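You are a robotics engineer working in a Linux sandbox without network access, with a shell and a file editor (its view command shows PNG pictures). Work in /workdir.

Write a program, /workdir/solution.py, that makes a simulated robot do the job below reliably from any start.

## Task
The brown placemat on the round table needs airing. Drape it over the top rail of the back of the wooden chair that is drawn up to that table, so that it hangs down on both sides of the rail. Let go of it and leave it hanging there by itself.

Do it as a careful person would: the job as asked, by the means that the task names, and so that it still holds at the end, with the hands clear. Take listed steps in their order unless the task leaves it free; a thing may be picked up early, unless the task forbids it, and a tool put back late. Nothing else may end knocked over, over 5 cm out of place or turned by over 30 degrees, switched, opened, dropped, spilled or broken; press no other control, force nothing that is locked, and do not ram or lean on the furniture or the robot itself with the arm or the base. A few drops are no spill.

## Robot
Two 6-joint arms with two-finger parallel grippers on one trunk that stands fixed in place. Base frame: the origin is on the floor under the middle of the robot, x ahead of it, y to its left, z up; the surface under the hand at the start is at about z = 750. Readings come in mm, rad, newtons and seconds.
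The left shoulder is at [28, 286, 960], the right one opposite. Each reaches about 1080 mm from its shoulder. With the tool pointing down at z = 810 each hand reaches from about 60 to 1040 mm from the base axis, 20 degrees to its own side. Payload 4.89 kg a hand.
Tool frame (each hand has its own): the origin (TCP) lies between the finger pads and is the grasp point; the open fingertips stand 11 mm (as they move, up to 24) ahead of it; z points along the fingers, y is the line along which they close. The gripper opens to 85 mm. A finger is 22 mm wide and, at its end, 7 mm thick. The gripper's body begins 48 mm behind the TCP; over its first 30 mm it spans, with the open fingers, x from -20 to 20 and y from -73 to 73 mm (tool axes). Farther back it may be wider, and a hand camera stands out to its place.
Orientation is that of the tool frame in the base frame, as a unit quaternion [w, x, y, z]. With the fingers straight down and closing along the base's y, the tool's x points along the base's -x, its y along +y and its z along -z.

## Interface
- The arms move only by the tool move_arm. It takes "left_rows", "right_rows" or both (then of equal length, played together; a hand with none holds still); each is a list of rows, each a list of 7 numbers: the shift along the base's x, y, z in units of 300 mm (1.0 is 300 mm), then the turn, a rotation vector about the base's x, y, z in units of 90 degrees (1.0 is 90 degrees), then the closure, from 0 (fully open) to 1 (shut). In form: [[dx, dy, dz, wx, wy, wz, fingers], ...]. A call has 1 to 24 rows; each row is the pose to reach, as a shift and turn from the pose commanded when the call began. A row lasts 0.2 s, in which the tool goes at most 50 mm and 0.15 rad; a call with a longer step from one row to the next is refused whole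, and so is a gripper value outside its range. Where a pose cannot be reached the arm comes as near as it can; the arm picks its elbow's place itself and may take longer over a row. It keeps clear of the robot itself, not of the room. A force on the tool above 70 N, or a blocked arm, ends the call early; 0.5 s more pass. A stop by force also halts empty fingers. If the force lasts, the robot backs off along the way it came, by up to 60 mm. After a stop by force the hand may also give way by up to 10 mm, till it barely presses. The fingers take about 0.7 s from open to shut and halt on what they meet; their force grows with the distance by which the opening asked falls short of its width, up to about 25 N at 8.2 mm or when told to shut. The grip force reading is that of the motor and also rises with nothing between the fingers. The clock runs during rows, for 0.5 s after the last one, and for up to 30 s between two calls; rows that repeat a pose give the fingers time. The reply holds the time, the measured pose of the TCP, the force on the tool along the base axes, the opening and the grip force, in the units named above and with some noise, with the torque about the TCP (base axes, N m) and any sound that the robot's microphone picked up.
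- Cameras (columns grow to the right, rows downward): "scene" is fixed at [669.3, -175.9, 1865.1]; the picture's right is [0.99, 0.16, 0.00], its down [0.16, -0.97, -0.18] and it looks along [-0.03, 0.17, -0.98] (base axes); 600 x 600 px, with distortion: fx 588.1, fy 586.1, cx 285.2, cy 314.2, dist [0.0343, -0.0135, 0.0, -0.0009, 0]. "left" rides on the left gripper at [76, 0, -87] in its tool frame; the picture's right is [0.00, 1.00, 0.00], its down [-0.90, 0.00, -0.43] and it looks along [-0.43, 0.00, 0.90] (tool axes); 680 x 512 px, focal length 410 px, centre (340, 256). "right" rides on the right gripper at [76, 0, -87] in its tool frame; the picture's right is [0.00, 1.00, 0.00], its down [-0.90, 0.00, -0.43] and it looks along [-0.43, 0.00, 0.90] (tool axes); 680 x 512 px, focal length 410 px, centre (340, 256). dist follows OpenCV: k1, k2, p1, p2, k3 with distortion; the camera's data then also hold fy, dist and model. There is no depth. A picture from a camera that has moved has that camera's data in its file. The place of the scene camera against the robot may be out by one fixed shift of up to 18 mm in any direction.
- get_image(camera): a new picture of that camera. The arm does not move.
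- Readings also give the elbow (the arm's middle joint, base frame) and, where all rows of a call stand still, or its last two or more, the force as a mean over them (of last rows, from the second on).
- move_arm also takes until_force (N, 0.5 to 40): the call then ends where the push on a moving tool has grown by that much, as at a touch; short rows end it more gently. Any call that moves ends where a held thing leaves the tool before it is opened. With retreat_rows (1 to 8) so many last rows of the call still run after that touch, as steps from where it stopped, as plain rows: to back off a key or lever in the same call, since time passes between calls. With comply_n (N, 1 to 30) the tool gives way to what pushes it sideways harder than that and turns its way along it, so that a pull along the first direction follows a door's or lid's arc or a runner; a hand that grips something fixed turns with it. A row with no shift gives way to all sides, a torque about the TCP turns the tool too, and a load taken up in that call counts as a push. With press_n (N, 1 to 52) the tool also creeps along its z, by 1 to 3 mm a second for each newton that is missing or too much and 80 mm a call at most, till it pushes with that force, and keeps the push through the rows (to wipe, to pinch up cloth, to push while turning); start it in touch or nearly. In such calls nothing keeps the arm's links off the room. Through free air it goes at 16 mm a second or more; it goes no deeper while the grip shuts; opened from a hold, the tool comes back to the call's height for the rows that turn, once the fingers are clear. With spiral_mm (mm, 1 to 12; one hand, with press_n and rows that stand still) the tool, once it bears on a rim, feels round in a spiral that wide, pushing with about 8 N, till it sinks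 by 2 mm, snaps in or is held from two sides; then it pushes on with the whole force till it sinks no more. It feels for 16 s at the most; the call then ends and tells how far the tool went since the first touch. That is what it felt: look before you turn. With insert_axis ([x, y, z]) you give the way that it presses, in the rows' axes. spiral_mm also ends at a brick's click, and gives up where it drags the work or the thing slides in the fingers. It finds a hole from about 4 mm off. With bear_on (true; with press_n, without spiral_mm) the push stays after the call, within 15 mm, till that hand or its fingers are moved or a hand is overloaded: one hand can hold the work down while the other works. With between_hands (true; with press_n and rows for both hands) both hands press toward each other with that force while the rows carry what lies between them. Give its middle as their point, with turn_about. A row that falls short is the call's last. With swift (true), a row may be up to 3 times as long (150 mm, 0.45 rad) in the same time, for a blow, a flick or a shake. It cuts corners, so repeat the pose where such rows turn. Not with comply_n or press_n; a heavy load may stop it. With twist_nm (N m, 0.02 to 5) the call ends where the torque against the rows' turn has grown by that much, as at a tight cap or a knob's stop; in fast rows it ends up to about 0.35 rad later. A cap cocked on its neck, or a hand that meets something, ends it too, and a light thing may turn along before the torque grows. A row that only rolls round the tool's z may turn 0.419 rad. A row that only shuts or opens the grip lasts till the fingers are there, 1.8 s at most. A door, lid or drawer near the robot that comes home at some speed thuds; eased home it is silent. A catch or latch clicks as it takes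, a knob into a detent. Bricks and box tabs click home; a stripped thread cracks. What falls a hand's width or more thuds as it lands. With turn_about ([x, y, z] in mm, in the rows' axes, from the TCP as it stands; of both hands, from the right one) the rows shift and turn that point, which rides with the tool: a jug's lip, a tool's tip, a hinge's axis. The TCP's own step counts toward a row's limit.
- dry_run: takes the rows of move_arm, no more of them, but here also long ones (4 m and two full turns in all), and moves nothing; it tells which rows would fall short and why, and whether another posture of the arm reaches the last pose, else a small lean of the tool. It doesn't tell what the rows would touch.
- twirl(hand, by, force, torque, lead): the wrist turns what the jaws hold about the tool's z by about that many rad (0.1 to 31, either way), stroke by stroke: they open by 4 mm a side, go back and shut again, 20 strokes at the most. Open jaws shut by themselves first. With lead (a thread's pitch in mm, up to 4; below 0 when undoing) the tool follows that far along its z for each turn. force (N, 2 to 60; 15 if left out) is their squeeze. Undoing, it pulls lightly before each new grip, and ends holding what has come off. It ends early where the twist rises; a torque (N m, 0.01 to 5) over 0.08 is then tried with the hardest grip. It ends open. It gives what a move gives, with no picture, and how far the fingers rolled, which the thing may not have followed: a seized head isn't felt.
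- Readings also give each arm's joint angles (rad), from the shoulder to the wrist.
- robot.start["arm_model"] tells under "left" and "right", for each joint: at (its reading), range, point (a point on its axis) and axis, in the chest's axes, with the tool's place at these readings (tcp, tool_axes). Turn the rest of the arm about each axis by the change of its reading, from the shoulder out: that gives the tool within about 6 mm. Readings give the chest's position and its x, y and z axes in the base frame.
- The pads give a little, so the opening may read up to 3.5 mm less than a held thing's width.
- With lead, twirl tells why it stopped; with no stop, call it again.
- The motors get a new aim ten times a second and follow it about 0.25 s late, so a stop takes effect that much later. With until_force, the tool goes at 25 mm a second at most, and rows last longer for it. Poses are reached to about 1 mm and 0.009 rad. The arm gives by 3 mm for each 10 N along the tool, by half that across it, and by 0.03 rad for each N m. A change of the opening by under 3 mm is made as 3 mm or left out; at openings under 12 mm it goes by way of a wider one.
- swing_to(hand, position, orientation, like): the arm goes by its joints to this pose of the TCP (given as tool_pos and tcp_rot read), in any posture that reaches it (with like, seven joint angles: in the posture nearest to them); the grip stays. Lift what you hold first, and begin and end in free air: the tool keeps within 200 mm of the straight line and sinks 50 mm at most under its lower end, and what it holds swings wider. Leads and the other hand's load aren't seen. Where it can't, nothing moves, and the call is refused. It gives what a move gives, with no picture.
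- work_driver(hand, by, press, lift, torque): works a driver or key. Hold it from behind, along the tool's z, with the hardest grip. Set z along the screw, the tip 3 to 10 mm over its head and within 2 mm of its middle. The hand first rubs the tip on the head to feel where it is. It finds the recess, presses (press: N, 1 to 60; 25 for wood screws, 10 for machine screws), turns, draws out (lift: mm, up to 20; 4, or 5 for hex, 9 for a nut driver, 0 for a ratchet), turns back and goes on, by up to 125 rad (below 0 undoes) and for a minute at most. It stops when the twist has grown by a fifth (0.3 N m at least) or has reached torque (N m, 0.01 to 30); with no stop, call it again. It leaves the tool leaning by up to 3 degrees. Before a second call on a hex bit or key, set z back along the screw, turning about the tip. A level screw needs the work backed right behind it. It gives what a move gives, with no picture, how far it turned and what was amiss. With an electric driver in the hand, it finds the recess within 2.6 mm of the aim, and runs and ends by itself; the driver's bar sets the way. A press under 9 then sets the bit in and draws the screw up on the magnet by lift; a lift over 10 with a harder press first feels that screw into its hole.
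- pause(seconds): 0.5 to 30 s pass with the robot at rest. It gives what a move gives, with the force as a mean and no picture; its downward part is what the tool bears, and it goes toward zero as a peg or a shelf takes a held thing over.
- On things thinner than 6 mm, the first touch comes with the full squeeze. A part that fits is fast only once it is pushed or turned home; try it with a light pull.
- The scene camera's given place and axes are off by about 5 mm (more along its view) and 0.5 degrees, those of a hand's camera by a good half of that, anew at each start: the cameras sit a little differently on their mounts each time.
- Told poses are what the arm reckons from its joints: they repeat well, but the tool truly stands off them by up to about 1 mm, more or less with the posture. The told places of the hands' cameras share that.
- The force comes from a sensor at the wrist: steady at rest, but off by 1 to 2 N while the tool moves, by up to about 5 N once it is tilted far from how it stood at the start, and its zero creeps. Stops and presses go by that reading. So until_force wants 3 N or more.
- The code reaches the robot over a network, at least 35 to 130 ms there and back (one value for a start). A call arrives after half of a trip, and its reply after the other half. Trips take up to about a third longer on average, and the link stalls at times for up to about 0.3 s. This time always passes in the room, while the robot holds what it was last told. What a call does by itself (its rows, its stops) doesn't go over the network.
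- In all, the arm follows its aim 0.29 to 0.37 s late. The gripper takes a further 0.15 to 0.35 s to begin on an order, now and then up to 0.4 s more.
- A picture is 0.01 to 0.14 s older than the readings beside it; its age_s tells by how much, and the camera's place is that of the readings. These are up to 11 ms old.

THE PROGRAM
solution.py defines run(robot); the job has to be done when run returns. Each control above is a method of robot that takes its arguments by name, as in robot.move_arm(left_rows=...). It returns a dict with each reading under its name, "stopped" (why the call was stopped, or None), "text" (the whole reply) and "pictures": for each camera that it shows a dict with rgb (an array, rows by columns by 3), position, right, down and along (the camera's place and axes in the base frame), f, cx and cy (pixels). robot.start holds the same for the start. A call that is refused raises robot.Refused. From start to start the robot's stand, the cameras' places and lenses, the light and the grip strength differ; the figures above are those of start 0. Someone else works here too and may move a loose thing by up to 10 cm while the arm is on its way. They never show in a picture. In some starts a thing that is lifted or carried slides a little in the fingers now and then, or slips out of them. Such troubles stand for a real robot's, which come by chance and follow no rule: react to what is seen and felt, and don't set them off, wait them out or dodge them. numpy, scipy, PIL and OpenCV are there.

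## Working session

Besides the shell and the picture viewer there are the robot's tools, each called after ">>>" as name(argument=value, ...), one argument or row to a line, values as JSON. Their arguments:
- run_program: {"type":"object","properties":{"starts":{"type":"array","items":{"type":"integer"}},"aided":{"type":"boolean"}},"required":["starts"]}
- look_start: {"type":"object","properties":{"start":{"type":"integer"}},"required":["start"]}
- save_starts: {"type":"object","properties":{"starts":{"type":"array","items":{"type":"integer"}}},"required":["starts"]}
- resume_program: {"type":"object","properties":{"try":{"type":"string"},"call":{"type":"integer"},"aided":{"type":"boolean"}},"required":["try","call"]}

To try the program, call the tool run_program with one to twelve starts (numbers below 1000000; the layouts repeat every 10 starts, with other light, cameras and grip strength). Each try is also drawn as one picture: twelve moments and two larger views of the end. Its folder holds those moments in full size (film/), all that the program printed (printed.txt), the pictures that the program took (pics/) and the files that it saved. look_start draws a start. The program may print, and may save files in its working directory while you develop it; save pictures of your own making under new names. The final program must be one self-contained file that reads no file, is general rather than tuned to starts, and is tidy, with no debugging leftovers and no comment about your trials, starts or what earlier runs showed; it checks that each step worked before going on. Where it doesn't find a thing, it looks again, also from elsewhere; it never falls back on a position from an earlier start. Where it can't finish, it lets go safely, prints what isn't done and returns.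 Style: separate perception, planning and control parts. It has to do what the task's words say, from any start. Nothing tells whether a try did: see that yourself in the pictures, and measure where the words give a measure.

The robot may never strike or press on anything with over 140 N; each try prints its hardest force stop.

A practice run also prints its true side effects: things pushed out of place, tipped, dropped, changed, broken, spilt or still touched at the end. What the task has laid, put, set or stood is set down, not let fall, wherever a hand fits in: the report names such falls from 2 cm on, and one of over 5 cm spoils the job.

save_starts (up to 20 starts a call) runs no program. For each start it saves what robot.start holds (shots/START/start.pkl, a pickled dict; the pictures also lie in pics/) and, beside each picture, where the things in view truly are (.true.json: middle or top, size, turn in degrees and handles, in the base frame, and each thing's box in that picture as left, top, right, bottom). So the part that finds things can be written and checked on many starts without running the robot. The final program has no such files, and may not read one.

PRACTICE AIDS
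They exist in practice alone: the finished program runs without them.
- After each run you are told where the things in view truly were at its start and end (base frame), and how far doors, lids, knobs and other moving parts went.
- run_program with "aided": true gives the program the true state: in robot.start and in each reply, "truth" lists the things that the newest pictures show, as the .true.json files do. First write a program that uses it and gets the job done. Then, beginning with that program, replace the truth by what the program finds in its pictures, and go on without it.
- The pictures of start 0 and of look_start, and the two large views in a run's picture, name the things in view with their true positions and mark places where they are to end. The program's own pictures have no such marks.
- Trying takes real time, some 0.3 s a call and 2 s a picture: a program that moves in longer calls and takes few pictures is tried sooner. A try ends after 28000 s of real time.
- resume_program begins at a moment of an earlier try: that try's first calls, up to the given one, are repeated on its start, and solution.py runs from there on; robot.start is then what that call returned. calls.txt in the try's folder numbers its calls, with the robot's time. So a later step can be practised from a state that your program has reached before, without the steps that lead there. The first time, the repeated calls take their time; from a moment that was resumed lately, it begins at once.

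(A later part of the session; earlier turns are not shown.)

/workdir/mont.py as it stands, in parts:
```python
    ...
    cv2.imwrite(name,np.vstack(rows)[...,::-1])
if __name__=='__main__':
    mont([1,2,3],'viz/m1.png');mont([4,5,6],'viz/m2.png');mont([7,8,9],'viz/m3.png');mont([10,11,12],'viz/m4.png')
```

```bash
cd /workdir; cat > geo.py <<'E'
import pickle, numpy as np, cv2
np.set_printoptions(precision=1,suppress=True)
def load(i): return pickle.load(open(f'shots/{i}/start.pkl','rb'))
def KD(p):
    K=np.array([[p['f'],0,p['cx']],[0,p.get('fy',p['f']),p['cy']],[0,0,1.]]); D=np.array(p.get('dist',np.zeros(5)),float); return K,D
def Rm(p): return np.array([p['right'],p['down'],p['along']],float)
def ray(p,uv):
    K,D=KD(p); n=cv2.undistortPoints(np.array(uv,float).reshape(-1,1,2),K,D).reshape(-1,2)
    d=np.c_[n,np.ones(len(n))]@Rm(p); return d/np.linalg.norm(d,axis=1,keepdims=True)
def onz(p,uv,z):
    d=ray(p,uv); o=np.array(p['position']); return o+d*((z-o[2])/d[:,2])[:,None]
def proj(p,X):
    K,D=KD(p); c=(np.array(X,float).reshape(-1,3)-p['position'])@Rm(p).T
    return cv2.projectPoints(c,np.zeros(3),np.zeros(3),K,D)[0].reshape(-1,2)
def tri(obs):
    A=np.zeros((3,3));b=np.zeros(3)
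    for p,uv in obs:
        d=ray(p,uv)[0];M=np.eye(3)-np.outer(d,d);A+=M;b+=M@np.array(p['position'])
    X=np.linalg.solve(A,b)
    return X,[float(np.linalg.norm(proj(p,X)[0]-uv).round(1)) for p,uv in obs]
E
python3 -c "
from geo import *
S={i:load(i)['pictures'] for i in range(20)}
k=600/450;kk=512/450
print('far post',tri([(S[0]['scene'],(353,186)),(S[0]['left'],(433,381)),(S[3]['left'],((805-450)*kk,(1223-900)*kk)),(S[6]['left'],((726-450)*kk,(1221-900)*kk)),(S[9]['left'],((681-450)*kk,(1212-900)*kk))]))
print('near post',tri([(S[0]['scene'],(163,165)),(S[3]['scene'],(250*k,(1022-900)*k)),(S[6]['scene'],(333*k,(1016-900)*k)),(S[9]['scene'],(353*k,(1053-900)*k))]))
print('wall base',onz(S[0]['scene'],[(250,90),(470,350)],0))
print('wall base',onz(S[0]['left'],[(680,0),(470,195),(230,400)],0))
print('table edge',onz(S[0]['scene'],[(205,512),(295,402),(445,352),(595,395)],750))
print('seat',onz(S[0]['scene'],[(190,265),(335,275),(163,415)],450))
print('sill',tri([(S[0]['scene'],(522,257)),(S[3]['scene'],(370*k,(1228-900)*k))]))
print('beam',onz(S[0]['scene'],[(85,60),(0,440)],800))
"
```

```text
far post (array([723.3, 254.6, 871.6]), [3.5, 2.4, 7.3, 1.7, 2.2])
near post (array([372.7, 243.2, 862.6]), [4.8, 4.8, 12.5, 5.1])
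wall base [[ 368.5  907.8    0. ]
 [1213.8  133.     0. ]]
wall base [[ 322.8  991.8    0. ]
 [ 811.5  551.5    0. ]
 [1612.  -241.8    0. ]]
table edge [[ 553.2 -363.2  750. ]
 [ 682.4 -142.4  750. ]
 [ 948.6   -2.7  750. ]
 [1232.5  -37.5  750. ]]
seat [[ 375.5  157.2  450. ]
 [ 733.8  190.4  450. ]
 [ 382.7 -213.8  450. ]]
sill (array([1077.4,  214.1,  747.2]), [2.9, 2.8])
beam [[ 166.   451.7  800. ]
 [ 181.1 -292.1  800. ]]
```

```bash
cd /workdir; cat > kin.py <<'E'
import numpy as np, pickle
from scipy.spatial.transform import Rotation as Rot
M=pickle.load(open('/workdir/shots/0/start.pkl','rb'))['arm_model']
def fk(side,q,pts=False):
    m=M[side];R=np.eye(3);t=np.zeros(3);P=[];A=[]
    for i in range(7):
        a=np.array(m['axis'][i]);p=np.array(m['point'][i])
        P.append(R@p+t+[0,0,960]);A.append(R@a)
        if not a.any(): continue
        r=Rot.from_rotvec(a/np.linalg.norm(a)*(q[i]-m['at'][i])).as_matrix()
        t=t+R@(p-r@p);R=R@r
    x=R@np.array(m['tcp'])+t+[0,0,960];O=R@np.array(m['tool_axes']).T
    return (x,O,np.array(P),np.array(A)) if pts else (x,O)
def ik(side,x,O,q0=None,n=100):
    m=M[side];q=np.array(m['at'] if q0 is None else q0,float);lo,hi=np.array(m['range']).T
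    for _ in range(n):
        p,R,P,A=fk(side,q,True)
        e=np.r_[x-p,300*Rot.from_matrix(O@R.T).as_rotvec()]
        if np.linalg.norm(e)<.05:break
        J=np.vstack([np.cross(A,p-P).T,300*A.T])
        d=J.T@np.linalg.solve(J@J.T+100*np.eye(6),e)
        d*=min(1,.3/np.abs(d).max());q=np.clip(q+d,lo,hi)
    return q,np.linalg.norm(e)
def frame(z,y):
    z=np.array(z,float);z/=np.linalg.norm(z);y=np.array(y,float);y-=z*(y@z);y/=np.linalg.norm(y)
    return np.c_[np.cross(y,z),y,z]
E
python3 -c "
from kin import *
np.set_printoptions(precision=2,suppress=True)
print(np.array(M['right']['tool_axes']))
for p in [(947,-577,755),(946,-648,755),(1065,-180,755),(853,-336,755),(548,340,1100),(548,340,1340),(548,200,700),(548,340,700)]:
  for z,y in [((0,0,-1),(0,1,0)),((.3,0,-1),(0,1,0)),((0,1,-1),(0,1,1)),((0,1,0),(0,0,1)),((0,1,0),(0,0,-1))]:
    print(p,z,y,ik('right',np.array(p,float),frame(z,y)))
"
```

```text
[[-1. -0. -0.]
 [-0.  1.  0.]
 [ 0.  0. -1.]]
(947, -577, 755) (0, 0, -1) (0, 1, 0) (array([-0.32,  1.28,  0.  ,  0.5 ,  1.78,  1.57, -0.32]), np.float64(0.009899661198605103))
(947, -577, 755) (0.3, 0, -1) (0, 1, 0) (array([-0.35,  1.11,  0.  ,  0.96,  2.35,  1.47, -0.34]), np.float64(0.009784849674862312))
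(947, -577, 755) (0, 1, -1) (0, 1, 1) (array([-0.5 ,  1.73,  0.  ,  0.03,  0.89,  0.9 , -0.64]), np.float64(231.30346843528855))
(947, -577, 755) (0, 1, 0) (0, 0, 1) (array([-0.64,  1.95,  0.  ,  0.03, -1.15,  0.4 , -1.56]), np.float64(505.30221908028824))
(947, -577, 755) (0, 1, 0) (0, 0, -1) (array([-0.47,  1.95,  0.  ,  0.03, -1.15,  1.21, -3.05]), np.float64(915.7862576083714))
(946, -648, 755) (0, 0, -1) (0, 1, 0) (array([-0.4 ,  1.37,  0.  ,  0.33,  1.7 ,  1.57, -0.4 ]), np.float64(0.010340812940597969))
(946, -648, 755) (0.3, 0, -1) (0, 1, 0) (array([-0.43,  1.15,  0.  ,  0.87,  2.29,  1.45, -0.42]), np.float64(0.00046582133754425876))
(946, -648, 755) (0, 1, -1) (0, 1, 1) (array([-0.67,  1.95,  0.  ,  0.03, -1.15,  0.75, -0.72]), np.float64(824.8583281571383))
(946, -648, 755) (0, 1, 0) (0, 0, 1) (array([-0.71,  1.95,  0.  ,  0.03, -1.15,  0.43, -1.58]), np.float64(506.88780953834015))
(946, -648, 755) (0, 1, 0) (0, 0, -1) (array([-0.53,  1.95,  0.  ,  0.03, -1.15,  1.27, -3.05]), np.float64(908.0268001590114))
(1065, -180, 755) (0, 0, -1) (0, 1, 0) (array([ 0.1 ,  0.89,  0.  ,  2.06, -1.15,  1.57,  0.1 ]), np.float64(866.9428975714956))
(1065, -180, 755) (0.3, 0, -1) (0, 1, 0) (array([0.11, 1.71, 0.  , 0.03, 1.65, 1.6 , 0.11]), np.float64(310.1689976796954))
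(1065, -180, 755) (0, 1, -1) (0, 1, 1) (array([-0.07,  1.88,  0.  ,  0.03,  1.1 ,  0.79, -0.06]), np.float64(433.61328796206334))
(1065, -180, 755) (0, 1, 0) (0, 0, 1) (array([-0.14,  1.95,  0.  ,  0.03,  1.59, -0.05,  0.96]), np.float64(448.5253171260843))
(1065, -180, 755) (0, 1, 0) (0, 0, -1) (array([-0.14,  1.95,  0.  ,  0.03,  1.58, -0.05, -2.17]), np.float64(453.82635087694945))
(853, -336, 755) (0, 0, -1) (0, 1, 0) (array([-0.06,  0.97,  0.  ,  1.14,  2.12,  1.57, -0.06]), np.float64(0.005473059256538391))
(853, -336, 755) (0.3, 0, -1) (0, 1, 0) (array([-0.07,  0.9 ,  0.  ,  1.42,  2.61,  1.55, -0.07]), np.float64(0.000753275162849034))
(853, -336, 755) (0, 1, -1) (0, 1, 1) (array([-0.28,  1.04,  0.  ,  1.13,  1.9 ,  0.82, -0.38]), np.float64(0.0017931185872145981))
(853, -336, 755) (0, 1, 0) (0, 0, 1) (array([-0.36,  1.53,  0.  ,  0.35,  0.32,  0.36, -1.57]), np.float64(0.008375709497906659))
(853, -336, 755) (0, 1, 0) (0, 0, -1) (array([-0.37,  1.95,  0.  ,  0.03,  2.95, -0.31, -1.71]), np.float64(150.62562172253533))
(548, 340, 1100) (0, 0, -1) (0, 1, 0) (array([ 0.89,  0.08,  0.  ,  2.6 , -1.15,  1.64,  0.8 ]), np.float64(976.9669302070878))
(548, 340, 1100) (0.3, 0, -1) (0, 1, 0) (array([0.91, 1.28, 0.  , 0.03, 1.14, 1.8 , 0.89]), np.float64(161.1988431120046))
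(548, 340, 1100) (0, 1, -1) (0, 1, 1) (array([0.7 , 0.72, 0.  , 1.  , 2.3 , 1.  , 0.88]), np.float64(0.0006026906578121686))
(548, 340, 1100) (0, 1, 0) (0, 0, 1) (array([0.63, 1.  , 0.  , 1.08, 3.65, 0.63, 1.57]), np.float64(0.00022048215557999166))
(548, 340, 1100) (0, 1, 0) (0, 0, -1) (array([ 0.63,  1.  ,  0.  ,  1.08,  3.65,  0.63, -1.57]), np.float64(0.04059678831925771))
(548, 340, 1340) (0, 0, -1) (0, 1, 0) (array([ 1.41,  0.25,  0.  ,  1.87, -1.15,  2.87, -0.66]), np.float64(828.8622562131048))
(548, 340, 1340) (0.3, 0, -1) (0, 1, 0) (array([ 1.19,  0.13,  0.  ,  2.17, -1.15,  2.53,  0.7 ]), np.float64(945.6532830763667))
(548, 340, 1340) (0, 1, -1) (0, 1, 1) (array([0.7 , 0.98, 0.  , 0.03, 1.43, 1.  , 0.88]), np.float64(192.85476689364702))
(548, 340, 1340) (0, 1, 0) (0, 0, 1) (array([0.63, 0.81, 0.  , 0.8 , 3.18, 0.63, 1.57]), np.float64(0.021803503603710354))
(548, 340, 1340) (0, 1, 0) (0, 0, -1) (array([ 0.63,  0.81,  0.  ,  0.8 ,  3.18,  0.63, -1.57]), np.float64(0.0009138499762946009))
(548, 200, 700) (0, 0, -1) (0, 1, 0) (array([0.73, 1.03, 0.  , 1.19, 2.22, 1.57, 0.73]), np.float64(0.037890162441409345))
(548, 200, 700) (0.3, 0, -1) (0, 1, 0) (array([0.8 , 1.01, 0.  , 1.34, 2.56, 1.78, 0.78]), np.float64(0.002954544901818543))
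(548, 200, 700) (0, 1, -1) (0, 1, 1) (array([0.54, 1.06, 0.  , 1.58, 3.11, 0.92, 0.7 ]), np.float64(0.00018473145701562767))
(548, 200, 700) (0, 1, 0) (0, 0, 1) (array([0.44, 1.6 , 0.  , 1.08, 4.24, 0.44, 1.57]), np.float64(0.0001268424491985238))
(548, 200, 700) (0, 1, 0) (0, 0, -1) (array([ 0.44,  1.6 ,  0.  ,  1.08,  4.24,  0.44, -1.57]), np.float64(0.002267463270859069))
(548, 340, 700) (0, 0, -1) (0, 1, 0) (array([0.85, 1.36, 0.  , 0.48, 1.84, 1.57, 0.85]), np.float64(0.004827313935156862))
(548, 340, 700) (0.3, 0, -1) (0, 1, 0) (array([0.91, 1.27, 0.  , 0.75, 2.2 , 1.8 , 0.89]), np.float64(0.04387662544065825))
(548, 340, 700) (0, 1, -1) (0, 1, 1) (array([0.7 , 1.23, 0.  , 1.16, 2.96, 1.  , 0.88]), np.float64(0.00045008622572955694))
(548, 340, 700) (0, 1, 0) (0, 0, 1) (array([0.63, 1.78, 0.  , 0.55, 3.9 , 0.63, 1.57]), np.float64(0.010203032195532697))
(548, 340, 700) (0, 1, 0) (0, 0, -1) (array([ 0.63,  1.78,  0.  ,  0.55,  3.9 ,  0.63, -1.57]), np.float64(0.0054723098977921426))
```

```bash
cd /workdir; cat > lib0.py <<'E'
import numpy as np, cv2, pickle
from scipy.spatial.transform import Rotation as Rot
np.set_printoptions(precision=1,suppress=True,linewidth=200)
def frame(z,y):
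    z=np.array(z,float);z/=np.linalg.norm(z);y=np.array(y,float);y-=z*(y@z);y/=np.linalg.norm(y)
    return np.c_[np.cross(y,z),y,z]
class B:
    def __init__(s,robot):
        s.r=robot;s.last=robot.start;s.grip={h:(0. if robot.start[h+'_width']>80 else 1.) for h in('left','right')};s.n=0
    def pose(s,h):
        q=s.last[h+'_tcp_rot'];return np.array(s.last[h+'_tool_pos']),Rot.from_quat([q[1],q[2],q[3],q[0]]).as_matrix()
    def path(s,h,wps,grip=None,step=40,ang=.12,**kw):
        if grip is not None:s.grip[h]=grip
        p,R=s.pose(h);P=[]
        for x,O in wps:
            x=np.array(p if x is None else x,float);O=R if O is None else O
            w=Rot.from_matrix(O@R.T).as_rotvec()
            n=max(1,int(np.ceil(max(np.linalg.norm(x-p)/step,np.linalg.norm(w)/ang))))
            for k in range(1,n+1):P.append((p+(x-p)*k/n,Rot.from_rotvec(w*k/n).as_matrix()@R))
            p,R=x,O
        while P:
            c,P=P[:20],P[20:];p,R=s.pose(h)
            rows=[[*((x-p)/300),*(Rot.from_matrix(O@R.T).as_rotvec()/(np.pi/2)),s.grip[h]] for x,O in c]
            s.last=s.r.move_arm(**{h+'_rows':[[float(v) for v in r] for r in rows]},**kw)
            s.say(h)
            if s.last['stopped']:break
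        return s.last
    def go(s,h,x=None,O=None,**kw):return s.path(h,[(x,O)],**kw)
    def rows(s,h,rows,**kw):
        s.grip[h]=rows[-1][6];s.last=s.r.move_arm(**{h+'_rows':rows},**kw);s.say(h);return s.last
    def say(s,h):
        L=s.last;print(L['time_s'],h,L[h+'_tool_pos'],'F',L[h+'_ft_force'],'T',L[h+'_ft_torque'],'w',L[h+'_width'],L[h+'_finger_force'],L['stopped'],list(L.get('pictures',{})))
    def pic(s,c,name):
        r=s.r.get_image(camera=c);p=r['pictures'][c]
        pickle.dump(dict(p,truth=r.get('truth'),read={k:v for k,v in r.items() if k not in('pictures',)}),open(f'p_{name}.pkl','wb'));print('pic',name,r.get('truth'));return p
E
cat > exp1.py <<'E'
def run(robot):
    b=B(robot)
    t=[x for x in robot.start['truth'] if x['name']=='placemat'][0] if isinstance(robot.start['truth'],list) else robot.start['truth']['things'][0]
    print(robot.start['truth'])
    C=np.array(t['corners'],float)
    D=frame((0,0,-1),(0,1,0))
    r=b.go('left',(560,150,1200),frame((-.43,0,-.9),(0,1,0)));print(r['text']);b.pic('left','c0')
    b.go('left',(560,230,1200));b.pic('left','c1')
    b.go('left',(560,310,1200));b.pic('left','c2')
    b.go('right',(820,-400,1200),frame((0,0,-1),(0,1,0)));b.pic('right','m0')
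    m=(C[2]+C[3])/2;u=(C[0]+C[1])/2-m;u[2]=0;u/=np.linalg.norm(u)
    g=m+u*45
    O=frame((0,0,-1),u)
    b.go('right',g+[0,0,60],O,grip=.3)
    b.pic('right','pre')
    r=b.go('right',g+[0,0,0],O,until_force=4);print(r['text'])
    r=b.rows('right',[[0,0,0,0,0,0,.3]]*2+[[0,0,0,0,0,0,1]]*6,press_n=8);print(r['text'])
    b.pic('right','pinch')
    b.go('right',g+[0,0,100],O);b.pic('right','l1');b.pic('scene','s1')
    b.go('left',(560,100,1100),frame((.5,-.8,-.1),(1,.6,0)))
    b.pic('left','v1')
    b.go('right',(800,-400,1100),O,step=25);b.pic('left','v2');b.pic('scene','s2')
    b.go('right',(750,-350,1260),frame((.1,.7,-.7),u),step=25);b.pic('left','v3');b.pic('scene','s3');b.pic('right','r3')
E
cat lib0.py exp1.py > solution.py
```

```text
(no output)
```

>>> run_program(
  starts=[0],
  aided=true,
)

```text
start 0: the program ran to its end; ended at 28 s after 25 calls; force stops 0; side effects: placemat left is still touched; picture: runs/003_start0/film.png
truly, at the start (base frame, mm): placemat middle [1011.0, -373.0, 752.0], its own corners [[788.0, -558.0, 753.0], [1091.0, -645.0, 755.0], [1222.0, -201.0, 756.0], [919.0, -114.0, 752.0]], 100% lying open
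truly, at the end (base frame, mm): placemat middle [744.0, -335.0, 1060.0], its own corners [[716.0, -378.0, 1124.0], [764.0, -396.0, 1119.0], [872.0, -331.0, 838.0], [575.0, -309.0, 865.0]], 17% lying open
corners': [[1206.0, -246.0, 756.0], [903.0, -159.0, 752.0], [839.0, -605.0, 752.0], [1028.0, -651.0, 752.0]], 'top_z': 846.0, 'own_corners': [[839.0, -605.0, 752.0], [1028.0, -651.0, 752.0], [1206.0, -246.0, 756.0], [903.0, -159.0, 752.0]], 'lies_open': 0.92}]
21.9 left [559.4, 100.4, 1100.0] F [-3.7, -2.3, 1.1] T [0.26, 0.03, 0.49] w 85.2 0.1 None []
pic v1 [{'name': 'placemat', 'centre': [998.0, -412.0, 767.0], 'corners': [[1206.0, -246.0, 756.0], [903.0, -159.0, 752.0], [839.0, -605.0, 752.0], [1028.0, -651.0, 752.0]], 'top_z': 846.0, 'own_corners': [[839.0, -605.0, 752.0], [1028.0, -651.0, 752.0], [1206.0, -246.0, 756.0], [903.0, -159.0, 752.0]], 'lies_open': 0.92}]
25.5 right [799.5, -400.2, 1099.7] F [0.5, -0.8, -1.2] T [0.13, 0.05, 0.01] w 3.7 25.3 None []
pic v2 [{'name': 'placemat', 'centre': [818.0, -391.0, 905.0], 'corners': [[987.0, -446.0, 756.0], [784.0, -205.0, 752.0], [661.0, -362.0, 1020.0], [930.0, -505.0, 783.0]], 'top_z': 1098.0, 'own_corners': [[699.0, -436.0, 991.0], [812.0, -495.0, 996.0], [987.0, -446.0, 756.0], [784.0, -205.0, 752.0]], 'lies_open': 0.38}]
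pic s2 [{'name': 'placemat', 'centre': [818.0, -391.0, 905.0], 'corners': [[987.0, -446.0, 756.0], [784.0, -205.0, 752.0], [662.0, -366.0, 1018.0], [930.0, -506.0, 783.0]], 'top_z': 1098.0, 'own_corners': [[701.0, -440.0, 992.0], [812.0, -493.0, 995.0], [987.0, -446.0, 756.0], [784.0, -205.0, 752.0]], 'lies_open': 0.38}]
28.0 right [750.5, -350.4, 1260.6] F [-1.3, 0.5, -2.0] T [0.02, -0.16, -0.12] w 3.7 24.5 None []
pic v3 [{'name': 'placemat', 'centre': [751.0, -330.0, 1062.0], 'corners': [[915.0, -295.0, 1047.0], [585.0, -309.0, 906.0], [631.0, -377.0, 1166.0], [879.0, -360.0, 1136.0]], 'top_z': 1262.0, 'own_corners': [[717.0, -386.0, 1127.0], [769.0, -394.0, 1118.0], [895.0, -330.0, 846.0], [586.0, -310.0, 860.0]], 'lies_open': 0.17}]
pic s3 [{'name': 'placemat', 'centre': [748.0, -333.0, 1061.0], 'corners': [[910.0, -298.0, 1042.0], [581.0, -307.0, 920.0], [632.0, -375.0, 1164.0], [878.0, -362.0, 1135.0]], 'top_z': 1262.0, 'own_corners': [[719.0, -387.0, 1127.0], [766.0, -394.0, 1118.0], [885.0, -331.0, 842.0], [580.0, -313.0, 863.0]], 'lies_open': 0.17}]
pic r3 [{'name': 'placemat', 'centre': [745.0, -334.0, 1061.0], 'corners': [[905.0, -300.0, 1038.0], [579.0, -302.0, 921.0], [576.0, -311.0, 865.0], [867.0, -372.0, 1134.0]], 'top_z': 1262.0, 'own_corners': [[717.0, -381.0, 1124.0], [765.0, -395.0, 1119.0], [876.0, -332.0, 839.0], [576.0, -311.0, 865.0]], 'lies_open': 0.17}]
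```

```bash
cd /workdir; ls runs/003_start0 runs/003_start0/*/; cut -c1-400 runs/003_start0/printed.txt | head -120; cat runs/003_start0/calls.txt
```

```text
runs/003_start0:
calls.txt
film
film.png
p_c0.pkl
p_c1.pkl
p_c2.pkl
p_l1.pkl
p_m0.pkl
p_pinch.pkl
p_pre.pkl
p_r3.pkl
p_s1.pkl
p_s2.pkl
p_s3.pkl
p_v1.pkl
p_v2.pkl
p_v3.pkl
pics
printed.txt
solution.py

runs/003_start0/film/:
00_0s.png
01_6s.png
02_6s.png
03_12s.png
04_18s.png
05_18s.png
06_18s.png
07_26s.png
08_26s.png
09_28s.png
10_28s.png
11_28s.png

runs/003_start0/pics/:
000_left.json
000_left.png
000_right.json
000_right.png
000_scene.json
000_scene.png
002_left.json
002_left.png
004_left.json
004_left.png
006_left.json
006_left.png
009_right.json
009_right.png
011_right.json
011_right.png
015_right.json
015_right.png
018_right.json
018_right.png
019_scene.json
019_scene.png
021_left.json
021_left.png
024_left.json
024_left.png
025_scene.json
025_scene.png
027_left.json
027_left.png
028_scene.json
028_scene.png
029_right.json
029_right.png
[{'name': 'placemat', 'centre': [1011.0, -373.0, 752.0], 'corners': [[1222.0, -201.0, 756.0], [919.0, -114.0, 752.0], [788.0, -558.0, 753.0], [1091.0, -645.0, 755.0]], 'top_z': 756.0, 'own_corners': [[788.0, -558.0, 753.0], [1091.0, -645.0, 755.0], [1222.0, -201.0, 756.0], [919.0, -114.0, 752.0]], 'lies_open': 1.0}]
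1.5 left [560.4, 149.9, 1199.5] F [0.3, -0.1, -0.6] T [0.02, 0.08, -0.03] w 85.2 0.0 None []
time_s: 1.5
left_tool_pos: [560.4, 149.9, 1199.5]
left_tcp_rot: [-0.217, 0.001, 0.976, 0.0]
left_ft_force: [0.3, -0.1, -0.6]
left_ft_torque: [0.02, 0.08, -0.03]
left_width: 85.2
left_finger_force: 0.0
left_joint angles: [0.216, 0.442, 0.0, 0.827, 0.84, 1.48, 0.195]
left_elbow: [235.9, 373.9, 1344.1]
right_tool_pos: [683.4, -315.6, 1030.5]
right_tcp_rot: [0.001, 0.0, 1.0, 0.0]
right_ft_force: [-0.2, -0.3, 0.0]
right_ft_torque: [0.07, -0.04, 0.02]
right_width: 85.2
right_finger_force: 0.0
right_joint angles: [-0.047, 0.325, 0.0, 1.478, 1.805, 1.571, -0.049]
right_elbow: [196.0, -418.9, 1363.1]
left joints allow a turn about the tool's z of: [3.142, -2.793]
chest position: [-0.0, -0.0, 960.0]
chest axes: [[1.0, -0.0001, -0.0001], [0.0001, 1.0, 0.0], [0.0001, 0.0, 1.0]]
pic c0 [{'name': 'placemat', 'centre': [1011.0, -373.0, 752.0], 'corners': [[1222.0, -201.0, 756.0], [919.0, -114.0, 752.0], [788.0, -558.0, 753.0], [1091.0, -645.0, 755.0]], 'top_z': 756.0, 'own_corners': [[788.0, -558.0, 753.0], [1091.0, -645.0, 755.0], [1222.0, -201.0, 756.0], [919.0, -114.0, 752.0]], 'lies_open': 1.0}]
2.9 left [560.0, 229.7, 1200.4] F [0.7, -0.5, -0.5] T [0.05, 0.07, -0.05] w 85.2 0.0 None []
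pic c1 [{'name': 'placemat', 'centre': [1011.0, -373.0, 752.0], 'corners': [[1222.0, -201.0, 756.0], [919.0, -114.0, 752.0], [788.0, -558.0, 753.0], [1091.0, -645.0, 755.0]], 'top_z': 756.0, 'own_corners': [[788.0, -558.0, 753.0], [1091.0, -645.0, 755.0], [1222.0, -201.0, 756.0], [919.0, -114.0, 752.0]], 'lies_open': 1.0}]
4.3 left [559.5, 310.9, 1199.9] F [0.5, -0.4, -0.6] T [0.06, 0.07, 0.01] w 85.2 0.0 None []
pic c2 [{'name': 'placemat', 'centre': [1011.0, -373.0, 752.0], 'corners': [[1222.0, -201.0, 756.0], [919.0, -114.0, 752.0], [788.0, -558.0, 753.0], [1091.0, -645.0, 755.0]], 'top_z': 756.0, 'own_corners': [[788.0, -558.0, 753.0], [1091.0, -645.0, 755.0], [1222.0, -201.0, 756.0], [919.0, -114.0, 752.0]], 'lies_open': 1.0}]
6.2 right [819.7, -400.1, 1200.5] F [-0.6, -0.4, 0.3] T [0.07, -0.07, 0.0] w 85.2 0.1 None []
pic m0 [{'name': 'placemat', 'centre': [1011.0, -373.0, 752.0], 'corners': [[1222.0, -201.0, 756.0], [919.0, -114.0, 752.0], [788.0, -558.0, 753.0], [1091.0, -645.0, 755.0]], 'top_z': 756.0, 'own_corners': [[788.0, -558.0, 753.0], [1091.0, -645.0, 755.0], [1222.0, -201.0, 756.0], [919.0, -114.0, 752.0]], 'lies_open': 1.0}]
9.3 right [952.1, -558.9, 812.8] F [-0.1, 0.0, 0.4] T [0.01, -0.02, -0.01] w 60.1 0.1 None []
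pic pre [{'name': 'placemat', 'centre': [1011.0, -373.0, 752.0], 'corners': [[1222.0, -201.0, 756.0], [919.0, -114.0, 752.0], [788.0, -558.0, 753.0], [1091.0, -645.0, 755.0]], 'top_z': 756.0, 'own_corners': [[788.0, -558.0, 753.0], [1091.0, -645.0, 755.0], [1222.0, -201.0, 756.0], [919.0, -114.0, 752.0]], 'lies_open': 1.0}]
12.1 right [952.5, -558.1, 770.8] F [-0.6, -0.1, 2.2] T [0.02, -0.02, -0.03] w 60.5 0.3 stopped in row 2 (right hand): the force on the tool changed by as much as was asked; the commanded pose now lies on the row's line, as far along as the tool got []
time_s: 12.1
left_tool_pos: [559.4, 310.3, 1200.0]
left_tcp_rot: [-0.221, 0.001, 0.975, 0.0]
left_ft_force: [0.8, -0.3, -0.4]
left_ft_torque: [0.04, 0.11, -0.03]
left_width: 85.2
left_finger_force: 0.1
left_joint angles: [-0.04, 0.307, 0.0, 1.016, 0.88, 1.588, -0.037]
left_elbow: [188.9, 418.0, 1365.1]
right_tool_pos: [952.5, -558.1, 770.8]
right_tcp_rot: [-0.002, 0.143, 0.99, -0.001]
right_ft_force: [-0.6, -0.1, 2.2]
right_ft_torque: [0.02, -0.02, -0.03]
right_width: 60.5
right_finger_force: 0.3
right_joint angles: [-0.302, 1.285, 0.0, 0.457, 1.738, 1.574, -0.014]
right_elbow: [451.0, -533.9, 1080.0]
right joints allow a turn about the tool's z of: [2.967, -2.967]
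chest position: [-0.1, -0.0, 960.0]
chest axes: [[1.0, 0.0, 0.0], [0.0, 1.0, 0.0], [0.0, 0.0, 1.0]]
stopped in row 2 (right hand): the force on the tool changed by as much as was asked; the commanded pose now lies on the row's line, as far along as the tool got
16.4 right [952.7, -558.0, 777.1] F [0.5, -0.3, 8.2] T [-0.04, 0.03, 0.01] w 4.0 24.7 None []
time_s: 16.4
left_tool_pos: [559.1, 310.5, 1200.1]
left_tcp_rot: [-0.22, 0.001, 0.976, 0.0]
left_ft_force: [0.5, -0.6, -0.5]
left_mean force: [0.63, -0.22, -0.46]
left_ft_torque: [0.06, 0.09, -0.05]
left_width: 85.2
left_finger_force: 0.0
left_joint angles: [-0.04, 0.307, 0.0, 1.016, 0.88, 1.588, -0.037]
left_elbow: [188.9, 418.0, 1365.1]
right_tool_pos: [952.7, -558.0, 777.1]
right_tcp_rot: [0.002, 0.144, 0.99, -0.003]
right_ft_force: [0.5, -0.3, 8.2]
right_mean force: [0.06, -0.84, 8.63]
right_ft_torque: [-0.04, 0.03, 0.01]
right_width: 4.0
right_finger_force: 24.7
right_joint angles: [-0.302, 1.272, 0.0, 0.471, 1.747, 1.576, -0.014]
right_elbow: [450.0, -533.9, 1084.9]
right joints allow a turn about the tool's z of: [2.967, -2.967]
chest position: [-0.3, 0.1, 960.0]
chest axes: [[1.0, 0.0, 0.0003], [0.0, 1.0, -0.0002], [-0.0003, 0.0002, 1.0]]
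pic pinch [{'name': 'placemat', 'centre': [1005.0, -394.0, 753.0], 'corners': [[1214.0, -223.0, 756.0], [911.0, -138.0, 752.0], [798.0, -584.0, 752.0], [1073.0, -660.0, 752.0]], 'top_z': 775.0, 'own_corners': [[798.0, -584.0, 752.0], [1073.0, -660.0, 752.0], [1214.0, -223.0, 756.0], [911.0, -138.0, 752.0]], 'lies_open': 0.98}]
17.5 right [951.9, -558.4, 848.1] F [0.0, -0.6, -1.3] T [0.15, -0.01, -0.03] w 3.7 25.2 None []
pic l1 [{'name': 'placemat', 'centre': [998.0, -412.0, 767.0], 'corners': [[1206.0, -245.0, 756.0], [903.0, -159.0, 752.0], [838.0, -605.0, 752.0], [1028.0, -651.0, 752.0]], 'top_z': 846.0, 'own_corners': [[838.0, -605.0, 752.0], [1028.0, -651.0, 752.0], [1206.0, -245.0, 756.0], [903.0, -159.0, 752.0]], 'lies_open': 0.92}]
pic s1 [{'name': 'placemat', 'centre': [998.0, -412.0, 767.0], 'corners': [[1206.0, -246.0, 756.0], [903.0, -159.0, 752.0], [839.0, -605.0, 752.0], [1028.0, -651.0, 752.0]], 'top_z': 846.0, 'own_corners': [[839.0, -605.0, 752.0], [1028.0, -651.0, 752.0], [1206.0, -246.0, 756.0], [903.0, -159.0, 752.0]], 'lies_open': 0.92}]
21.9 left [559.4, 100.4, 1100.0] F [-3.7, -2.3, 1.1] T [0.26, 0.03, 0.49] w 85.2 0.1 None []
pic v1 [{'name': 'placemat', 'centre': [998.0, -412.0, 767.0], 'corners': [[1206.0, -246.0, 756.0], [903.0, -159.0, 752.0], [839.0, -605.0, 752.0], [1028.0, -651.0, 752.0]], 'top_z': 846.0, 'own_corners': [[839.0, -605.0, 752.0], [1028.0, -651.0, 752.0], [1206.0, -246.0, 756.0], [903.0, -159.0, 752.0]], 'lies_open': 0.92}]
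25.5 right [799.5, -400.2, 1099.7] F [0.5, -0.8, -1.2] T [0.13, 0.05, 0.01] w 3.7 25.3 None []
pic v2 [{'name': 'placemat', 'centre': [818.0, -391.0, 905.0], 'corners': [[987.0, -446.0, 756.0], [784.0, -205.0, 752.0], [661.0, -362.0, 1020.0], [930.0, -505.0, 783.0]], 'top_z': 1098.0, 'own_corners': [[699.0, -436.0, 991.0], [812.0, -495.0, 996.0], [987.0, -446.0, 756.0], [784.0, -205.0, 752.0]], 'lies_open': 0.38}]
pic s2 [{'name': 'placemat', 'centre': [818.0, -391.0, 905.0], 'corners': [[987.0, -446.0, 756.0], [784.0, -205.0, 752.0], [662.0, -366.0, 1018.0], [930.0, -506.0, 783.0]], 'top_z': 1098.0, 'own_corners': [[701.0, -440.0, 992.0], [812.0, -493.0, 995.0], [987.0, -446.0, 756.0], [784.0, -205.0, 752.0]], 'lies_open': 0.38}]
28.0 right [750.5, -350.4, 1260.6] F [-1.3, 0.5, -2.0] T [0.02, -0.16, -0.12] w 3.7 24.5 None []
pic v3 [{'name': 'placemat', 'centre': [751.0, -330.0, 1062.0], 'corners': [[915.0, -295.0, 1047.0], [585.0, -309.0, 906.0], [631.0, -377.0, 1166.0], [879.0, -360.0, 1136.0]], 'top_z': 1262.0, 'own_corners': [[717.0, -386.0, 1127.0], [769.0, -394.0, 1118.0], [895.0, -330.0, 846.0], [586.0, -310.0, 860.0]], 'lies_open': 0.17}]
pic s3 [{'name': 'placemat', 'centre': [748.0, -333.0, 1061.0], 'corners': [[910.0, -298.0, 1042.0], [581.0, -307.0, 920.0], [632.0, -375.0, 1164.0], [878.0, -362.0, 1135.0]], 'top_z': 1262.0, 'own_corners': [[719.0, -387.0, 1127.0], [766.0, -394.0, 1118.0], [885.0, -331.0, 842.0], [580.0, -313.0, 863.0]], 'lies_open': 0.17}]
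pic r3 [{'name': 'placemat', 'centre': [745.0, -334.0, 1061.0], 'corners': [[905.0, -300.0, 1038.0], [579.0, -302.0, 921.0], [576.0, -311.0, 865.0], [867.0, -372.0, 1134.0]], 'top_z': 1262.0, 'own_corners': [[717.0, -381.0, 1124.0], [765.0, -395.0, 1119.0], [876.0, -332.0, 839.0], [576.0, -311.0, 865.0]], 'lies_open': 0.17}]
1 1.5 s move_arm
2 1.6 s get_image
3 2.9 s move_arm
4 3.0 s get_image
5 4.3 s move_arm
6 4.3 s get_image
7 6.2 s move_arm
8 6.3 s get_image
9 9.3 s move_arm
10 9.3 s get_image
11 12.1 s move_arm
12 16.4 s move_arm
13 16.4 s get_image
14 17.5 s move_arm
15 17.6 s get_image
16 17.6 s get_image
17 21.9 s move_arm
18 22.0 s get_image
19 25.5 s move_arm
20 25.6 s get_image
21 25.6 s get_image
22 28.0 s move_arm
23 28.1 s get_image
24 28.1 s get_image
25 28.2 s get_image
```

View /workdir/runs/003_start0/film.png

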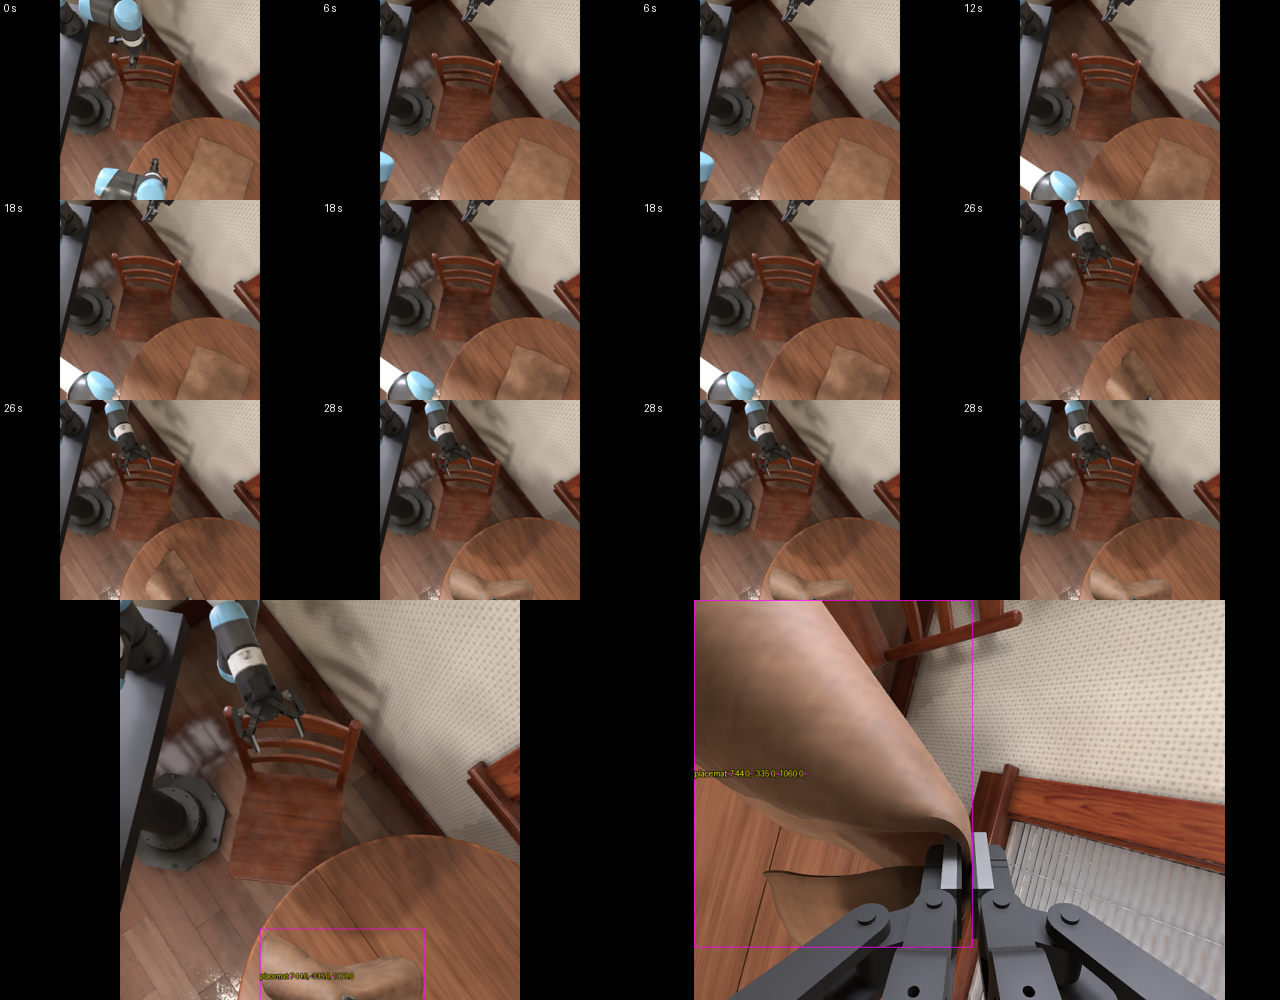

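```bash
cd /workdir; cat > sheet.py <<'E'
import sys,glob,cv2,numpy as np,os
def sheet(files,out,cols=3,w=560):
    ims=[]
    for f in files:
        im=cv2.imread(f);h=int(w*512/680);s=min(w/im.shape[1],h/im.shape[0]);im=cv2.resize(im,None,fx=s,fy=s,interpolation=cv2.INTER_AREA)
        c=np.zeros((h,w,3),np.uint8);c[:im.shape[0],:im.shape[1]]=im[:h,:w]
        cv2.putText(c,'/'.join(f.split('/')[-3::2]) if 'runs' in f else os.path.basename(f),(4,16),0,.5,(0,255,255),1);ims.append(c)
    while len(ims)%cols:ims.append(ims[0]*0)
    cv2.imwrite(out,np.vstack([np.hstack(ims[i:i+cols]) for i in range(0,len(ims),cols)]),[cv2.IMWRITE_JPEG_QUALITY,88])
if __name__=='__main__':
    sheet(sys.argv[3:],'viz/s.jpg',int(sys.argv[1]),int(sys.argv[2]))
E
python3 sheet.py 3 520 runs/003_start0/pics/{002,004,006}_left.png runs/003_start0/pics/{009,011,015}_right.png runs/003_start0/pics/{021,024,027}_left.png
```

```text
(no output)
```

View /workdir/viz/s.jpg

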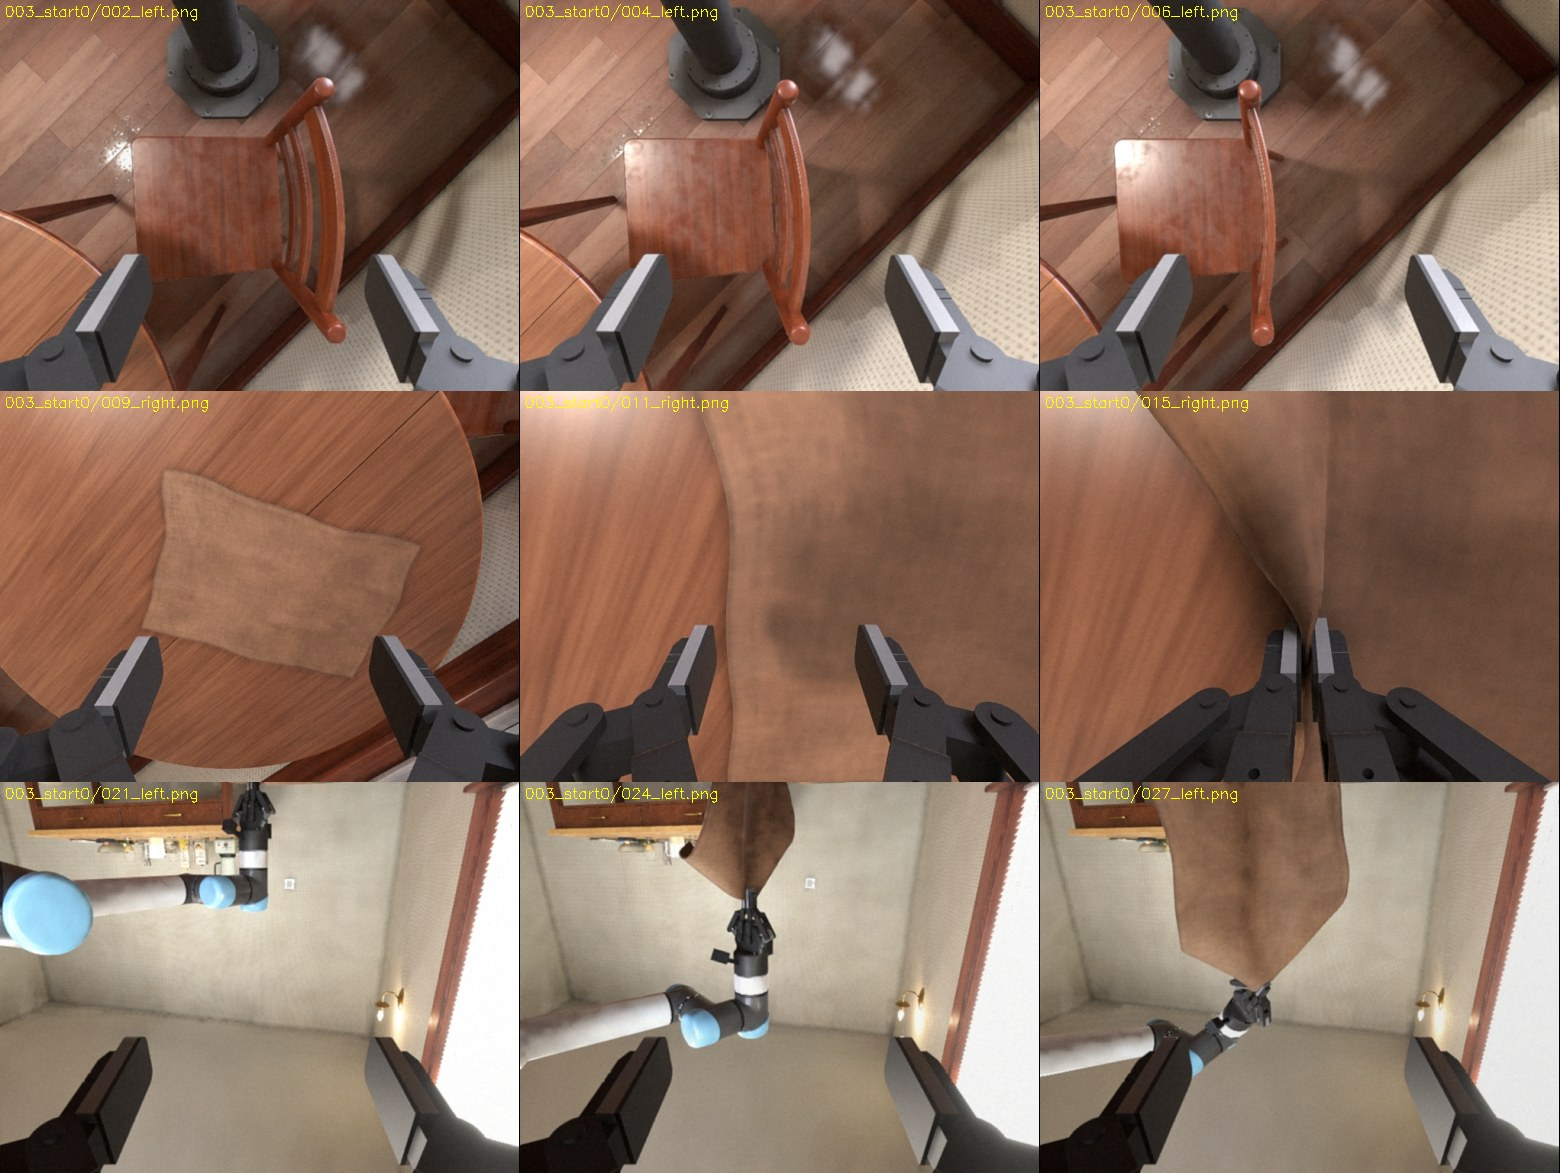

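```bash
cd /workdir; python3 -c "
from geo import *
P=[pickle.load(open(f'runs/003_start0/p_c{i}.pkl','rb')) for i in range(3)]
ims=[cv2.resize(p['rgb'][80:470,240:480],None,fx=2.2,fy=2.2,interpolation=cv2.INTER_CUBIC) for p in P]
cv2.imwrite('viz/a.jpg',np.hstack(ims)[...,::-1])
k=680/520
print(tri([(P[0],(324*k,87*k)),(P[1],((786-520)*k,90*k)),(P[2],((1249-1040)*k,90*k))]))
print(tri([(P[0],(337*k,333*k)),(P[1],((800-520)*k,335*k)),(P[2],((1263-1040)*k,336*k))]))
print(tri([(P[0],(345*k,210*k)),(P[1],((811-520)*k,210*k)),(P[2],((1277-1040)*k,210*k))]))
"
```

```text
(array([379.6, 237.5, 871.7]), [1.0, 1.0, 0.5])
(array([724.2, 257.3, 868.3]), [0.7, 0.4, 0.8])
(array([549.8, 274.9, 843.5]), [1.4, 0.6, 0.9])
```

View /workdir/viz/a.jpg

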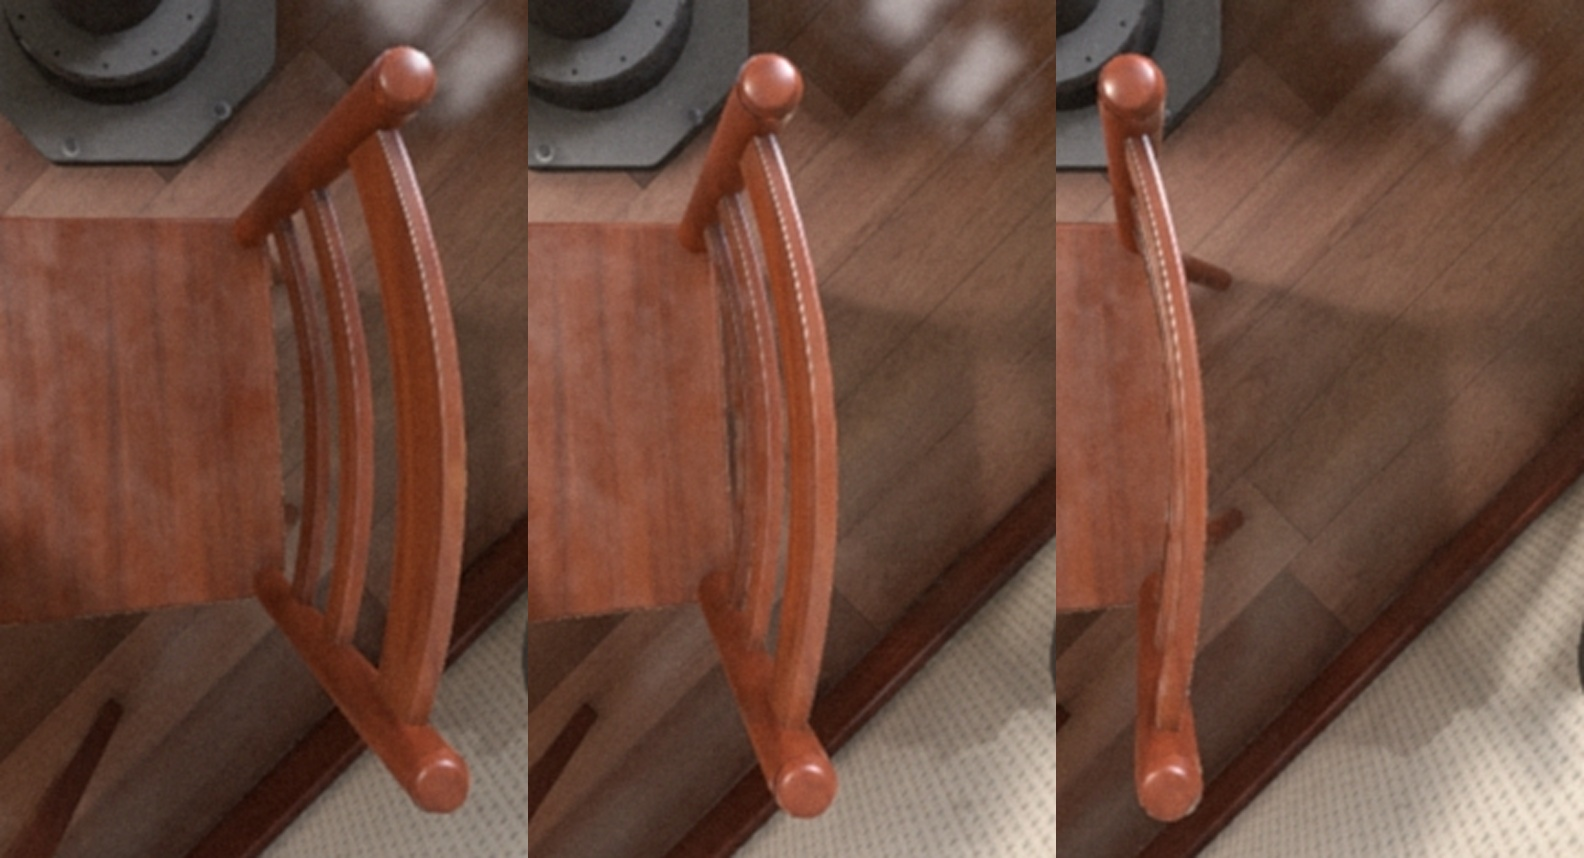

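```bash
cd /workdir; cat > exp2.py <<'E'
def look(cam_pos,target,up):
    a=np.array(target,float)-cam_pos;a/=np.linalg.norm(a)
    d=np.array(up,float);d-=a*(a@d);d/=np.linalg.norm(d)
    r=np.cross(d,a)
    T=np.array([[0,1,0],[-.903,0,-.43],[-.43,0,.903]]).T
    O=np.c_[r,d,a]@T.T
    O=Rot.from_matrix(O).as_matrix()
    return np.array(cam_pos)-O@np.array([76,0,-87]),O
def run(robot):
    b=B(robot)
    c=np.array([551,268,843.]);n=np.array([-.057,.998,0]);Z=np.array([0,0,1.])
    x,O=look(np.array([230,560,1130.]),c+[0,0,-30],(1,-1,0))
    print(x)
    b.path('left',[((450,350,1150),frame((.2,0,-1),(0,1,0))),(x,O)])
    def ori(deg):
        a=np.radians(deg);return frame(n*np.sin(a)-Z*np.cos(a),-(n*np.cos(a)+Z*np.sin(a)))
    b.go('right',(680,-250,1335),ori(80),step=25)
    b.go('right',c+n*60+Z*490,ori(85),step=25);b.pic('left','a');b.pic('scene','a2')
    b.go('right',c+n*40+Z*200,ori(65),step=20);b.pic('left','b');b.pic('scene','b2')
    def arc(d,r):a=np.radians(d);return c+r*(Z*np.cos(a)-n*np.sin(a))
    b.path('right',[(arc(d,185),ori(65)) for d in (0,15,30,45,60,75,90)],step=20);b.pic('left','c');b.pic('scene','c2');b.pic('right','c3')
    b.path('right',[(arc(d,175),ori(65)) for d in (105,120,135,148)],step=20);b.pic('left','d');b.pic('scene','d2');b.pic('right','d3')
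    b.rows('right',[[0,0,0,0,0,0,.5]]*5);b.pic('left','e')
    p,O=b.pose('right')
    b.go('right',p-O[:,2]*120,step=20);b.pic('left','f');b.pic('scene','f2');b.pic('right','f3')
    robot.pause(seconds=3)
    b.pic('left','g')
E
sed -i "s/print('pic',name,r.get('truth'))/print('pic',name,[(t['centre'],t['own_corners'],t['lies_open']) for t in r.get('truth') or []])/" lib0.py
cat lib0.py exp2.py > solution.py
```

```text
(no output)
```

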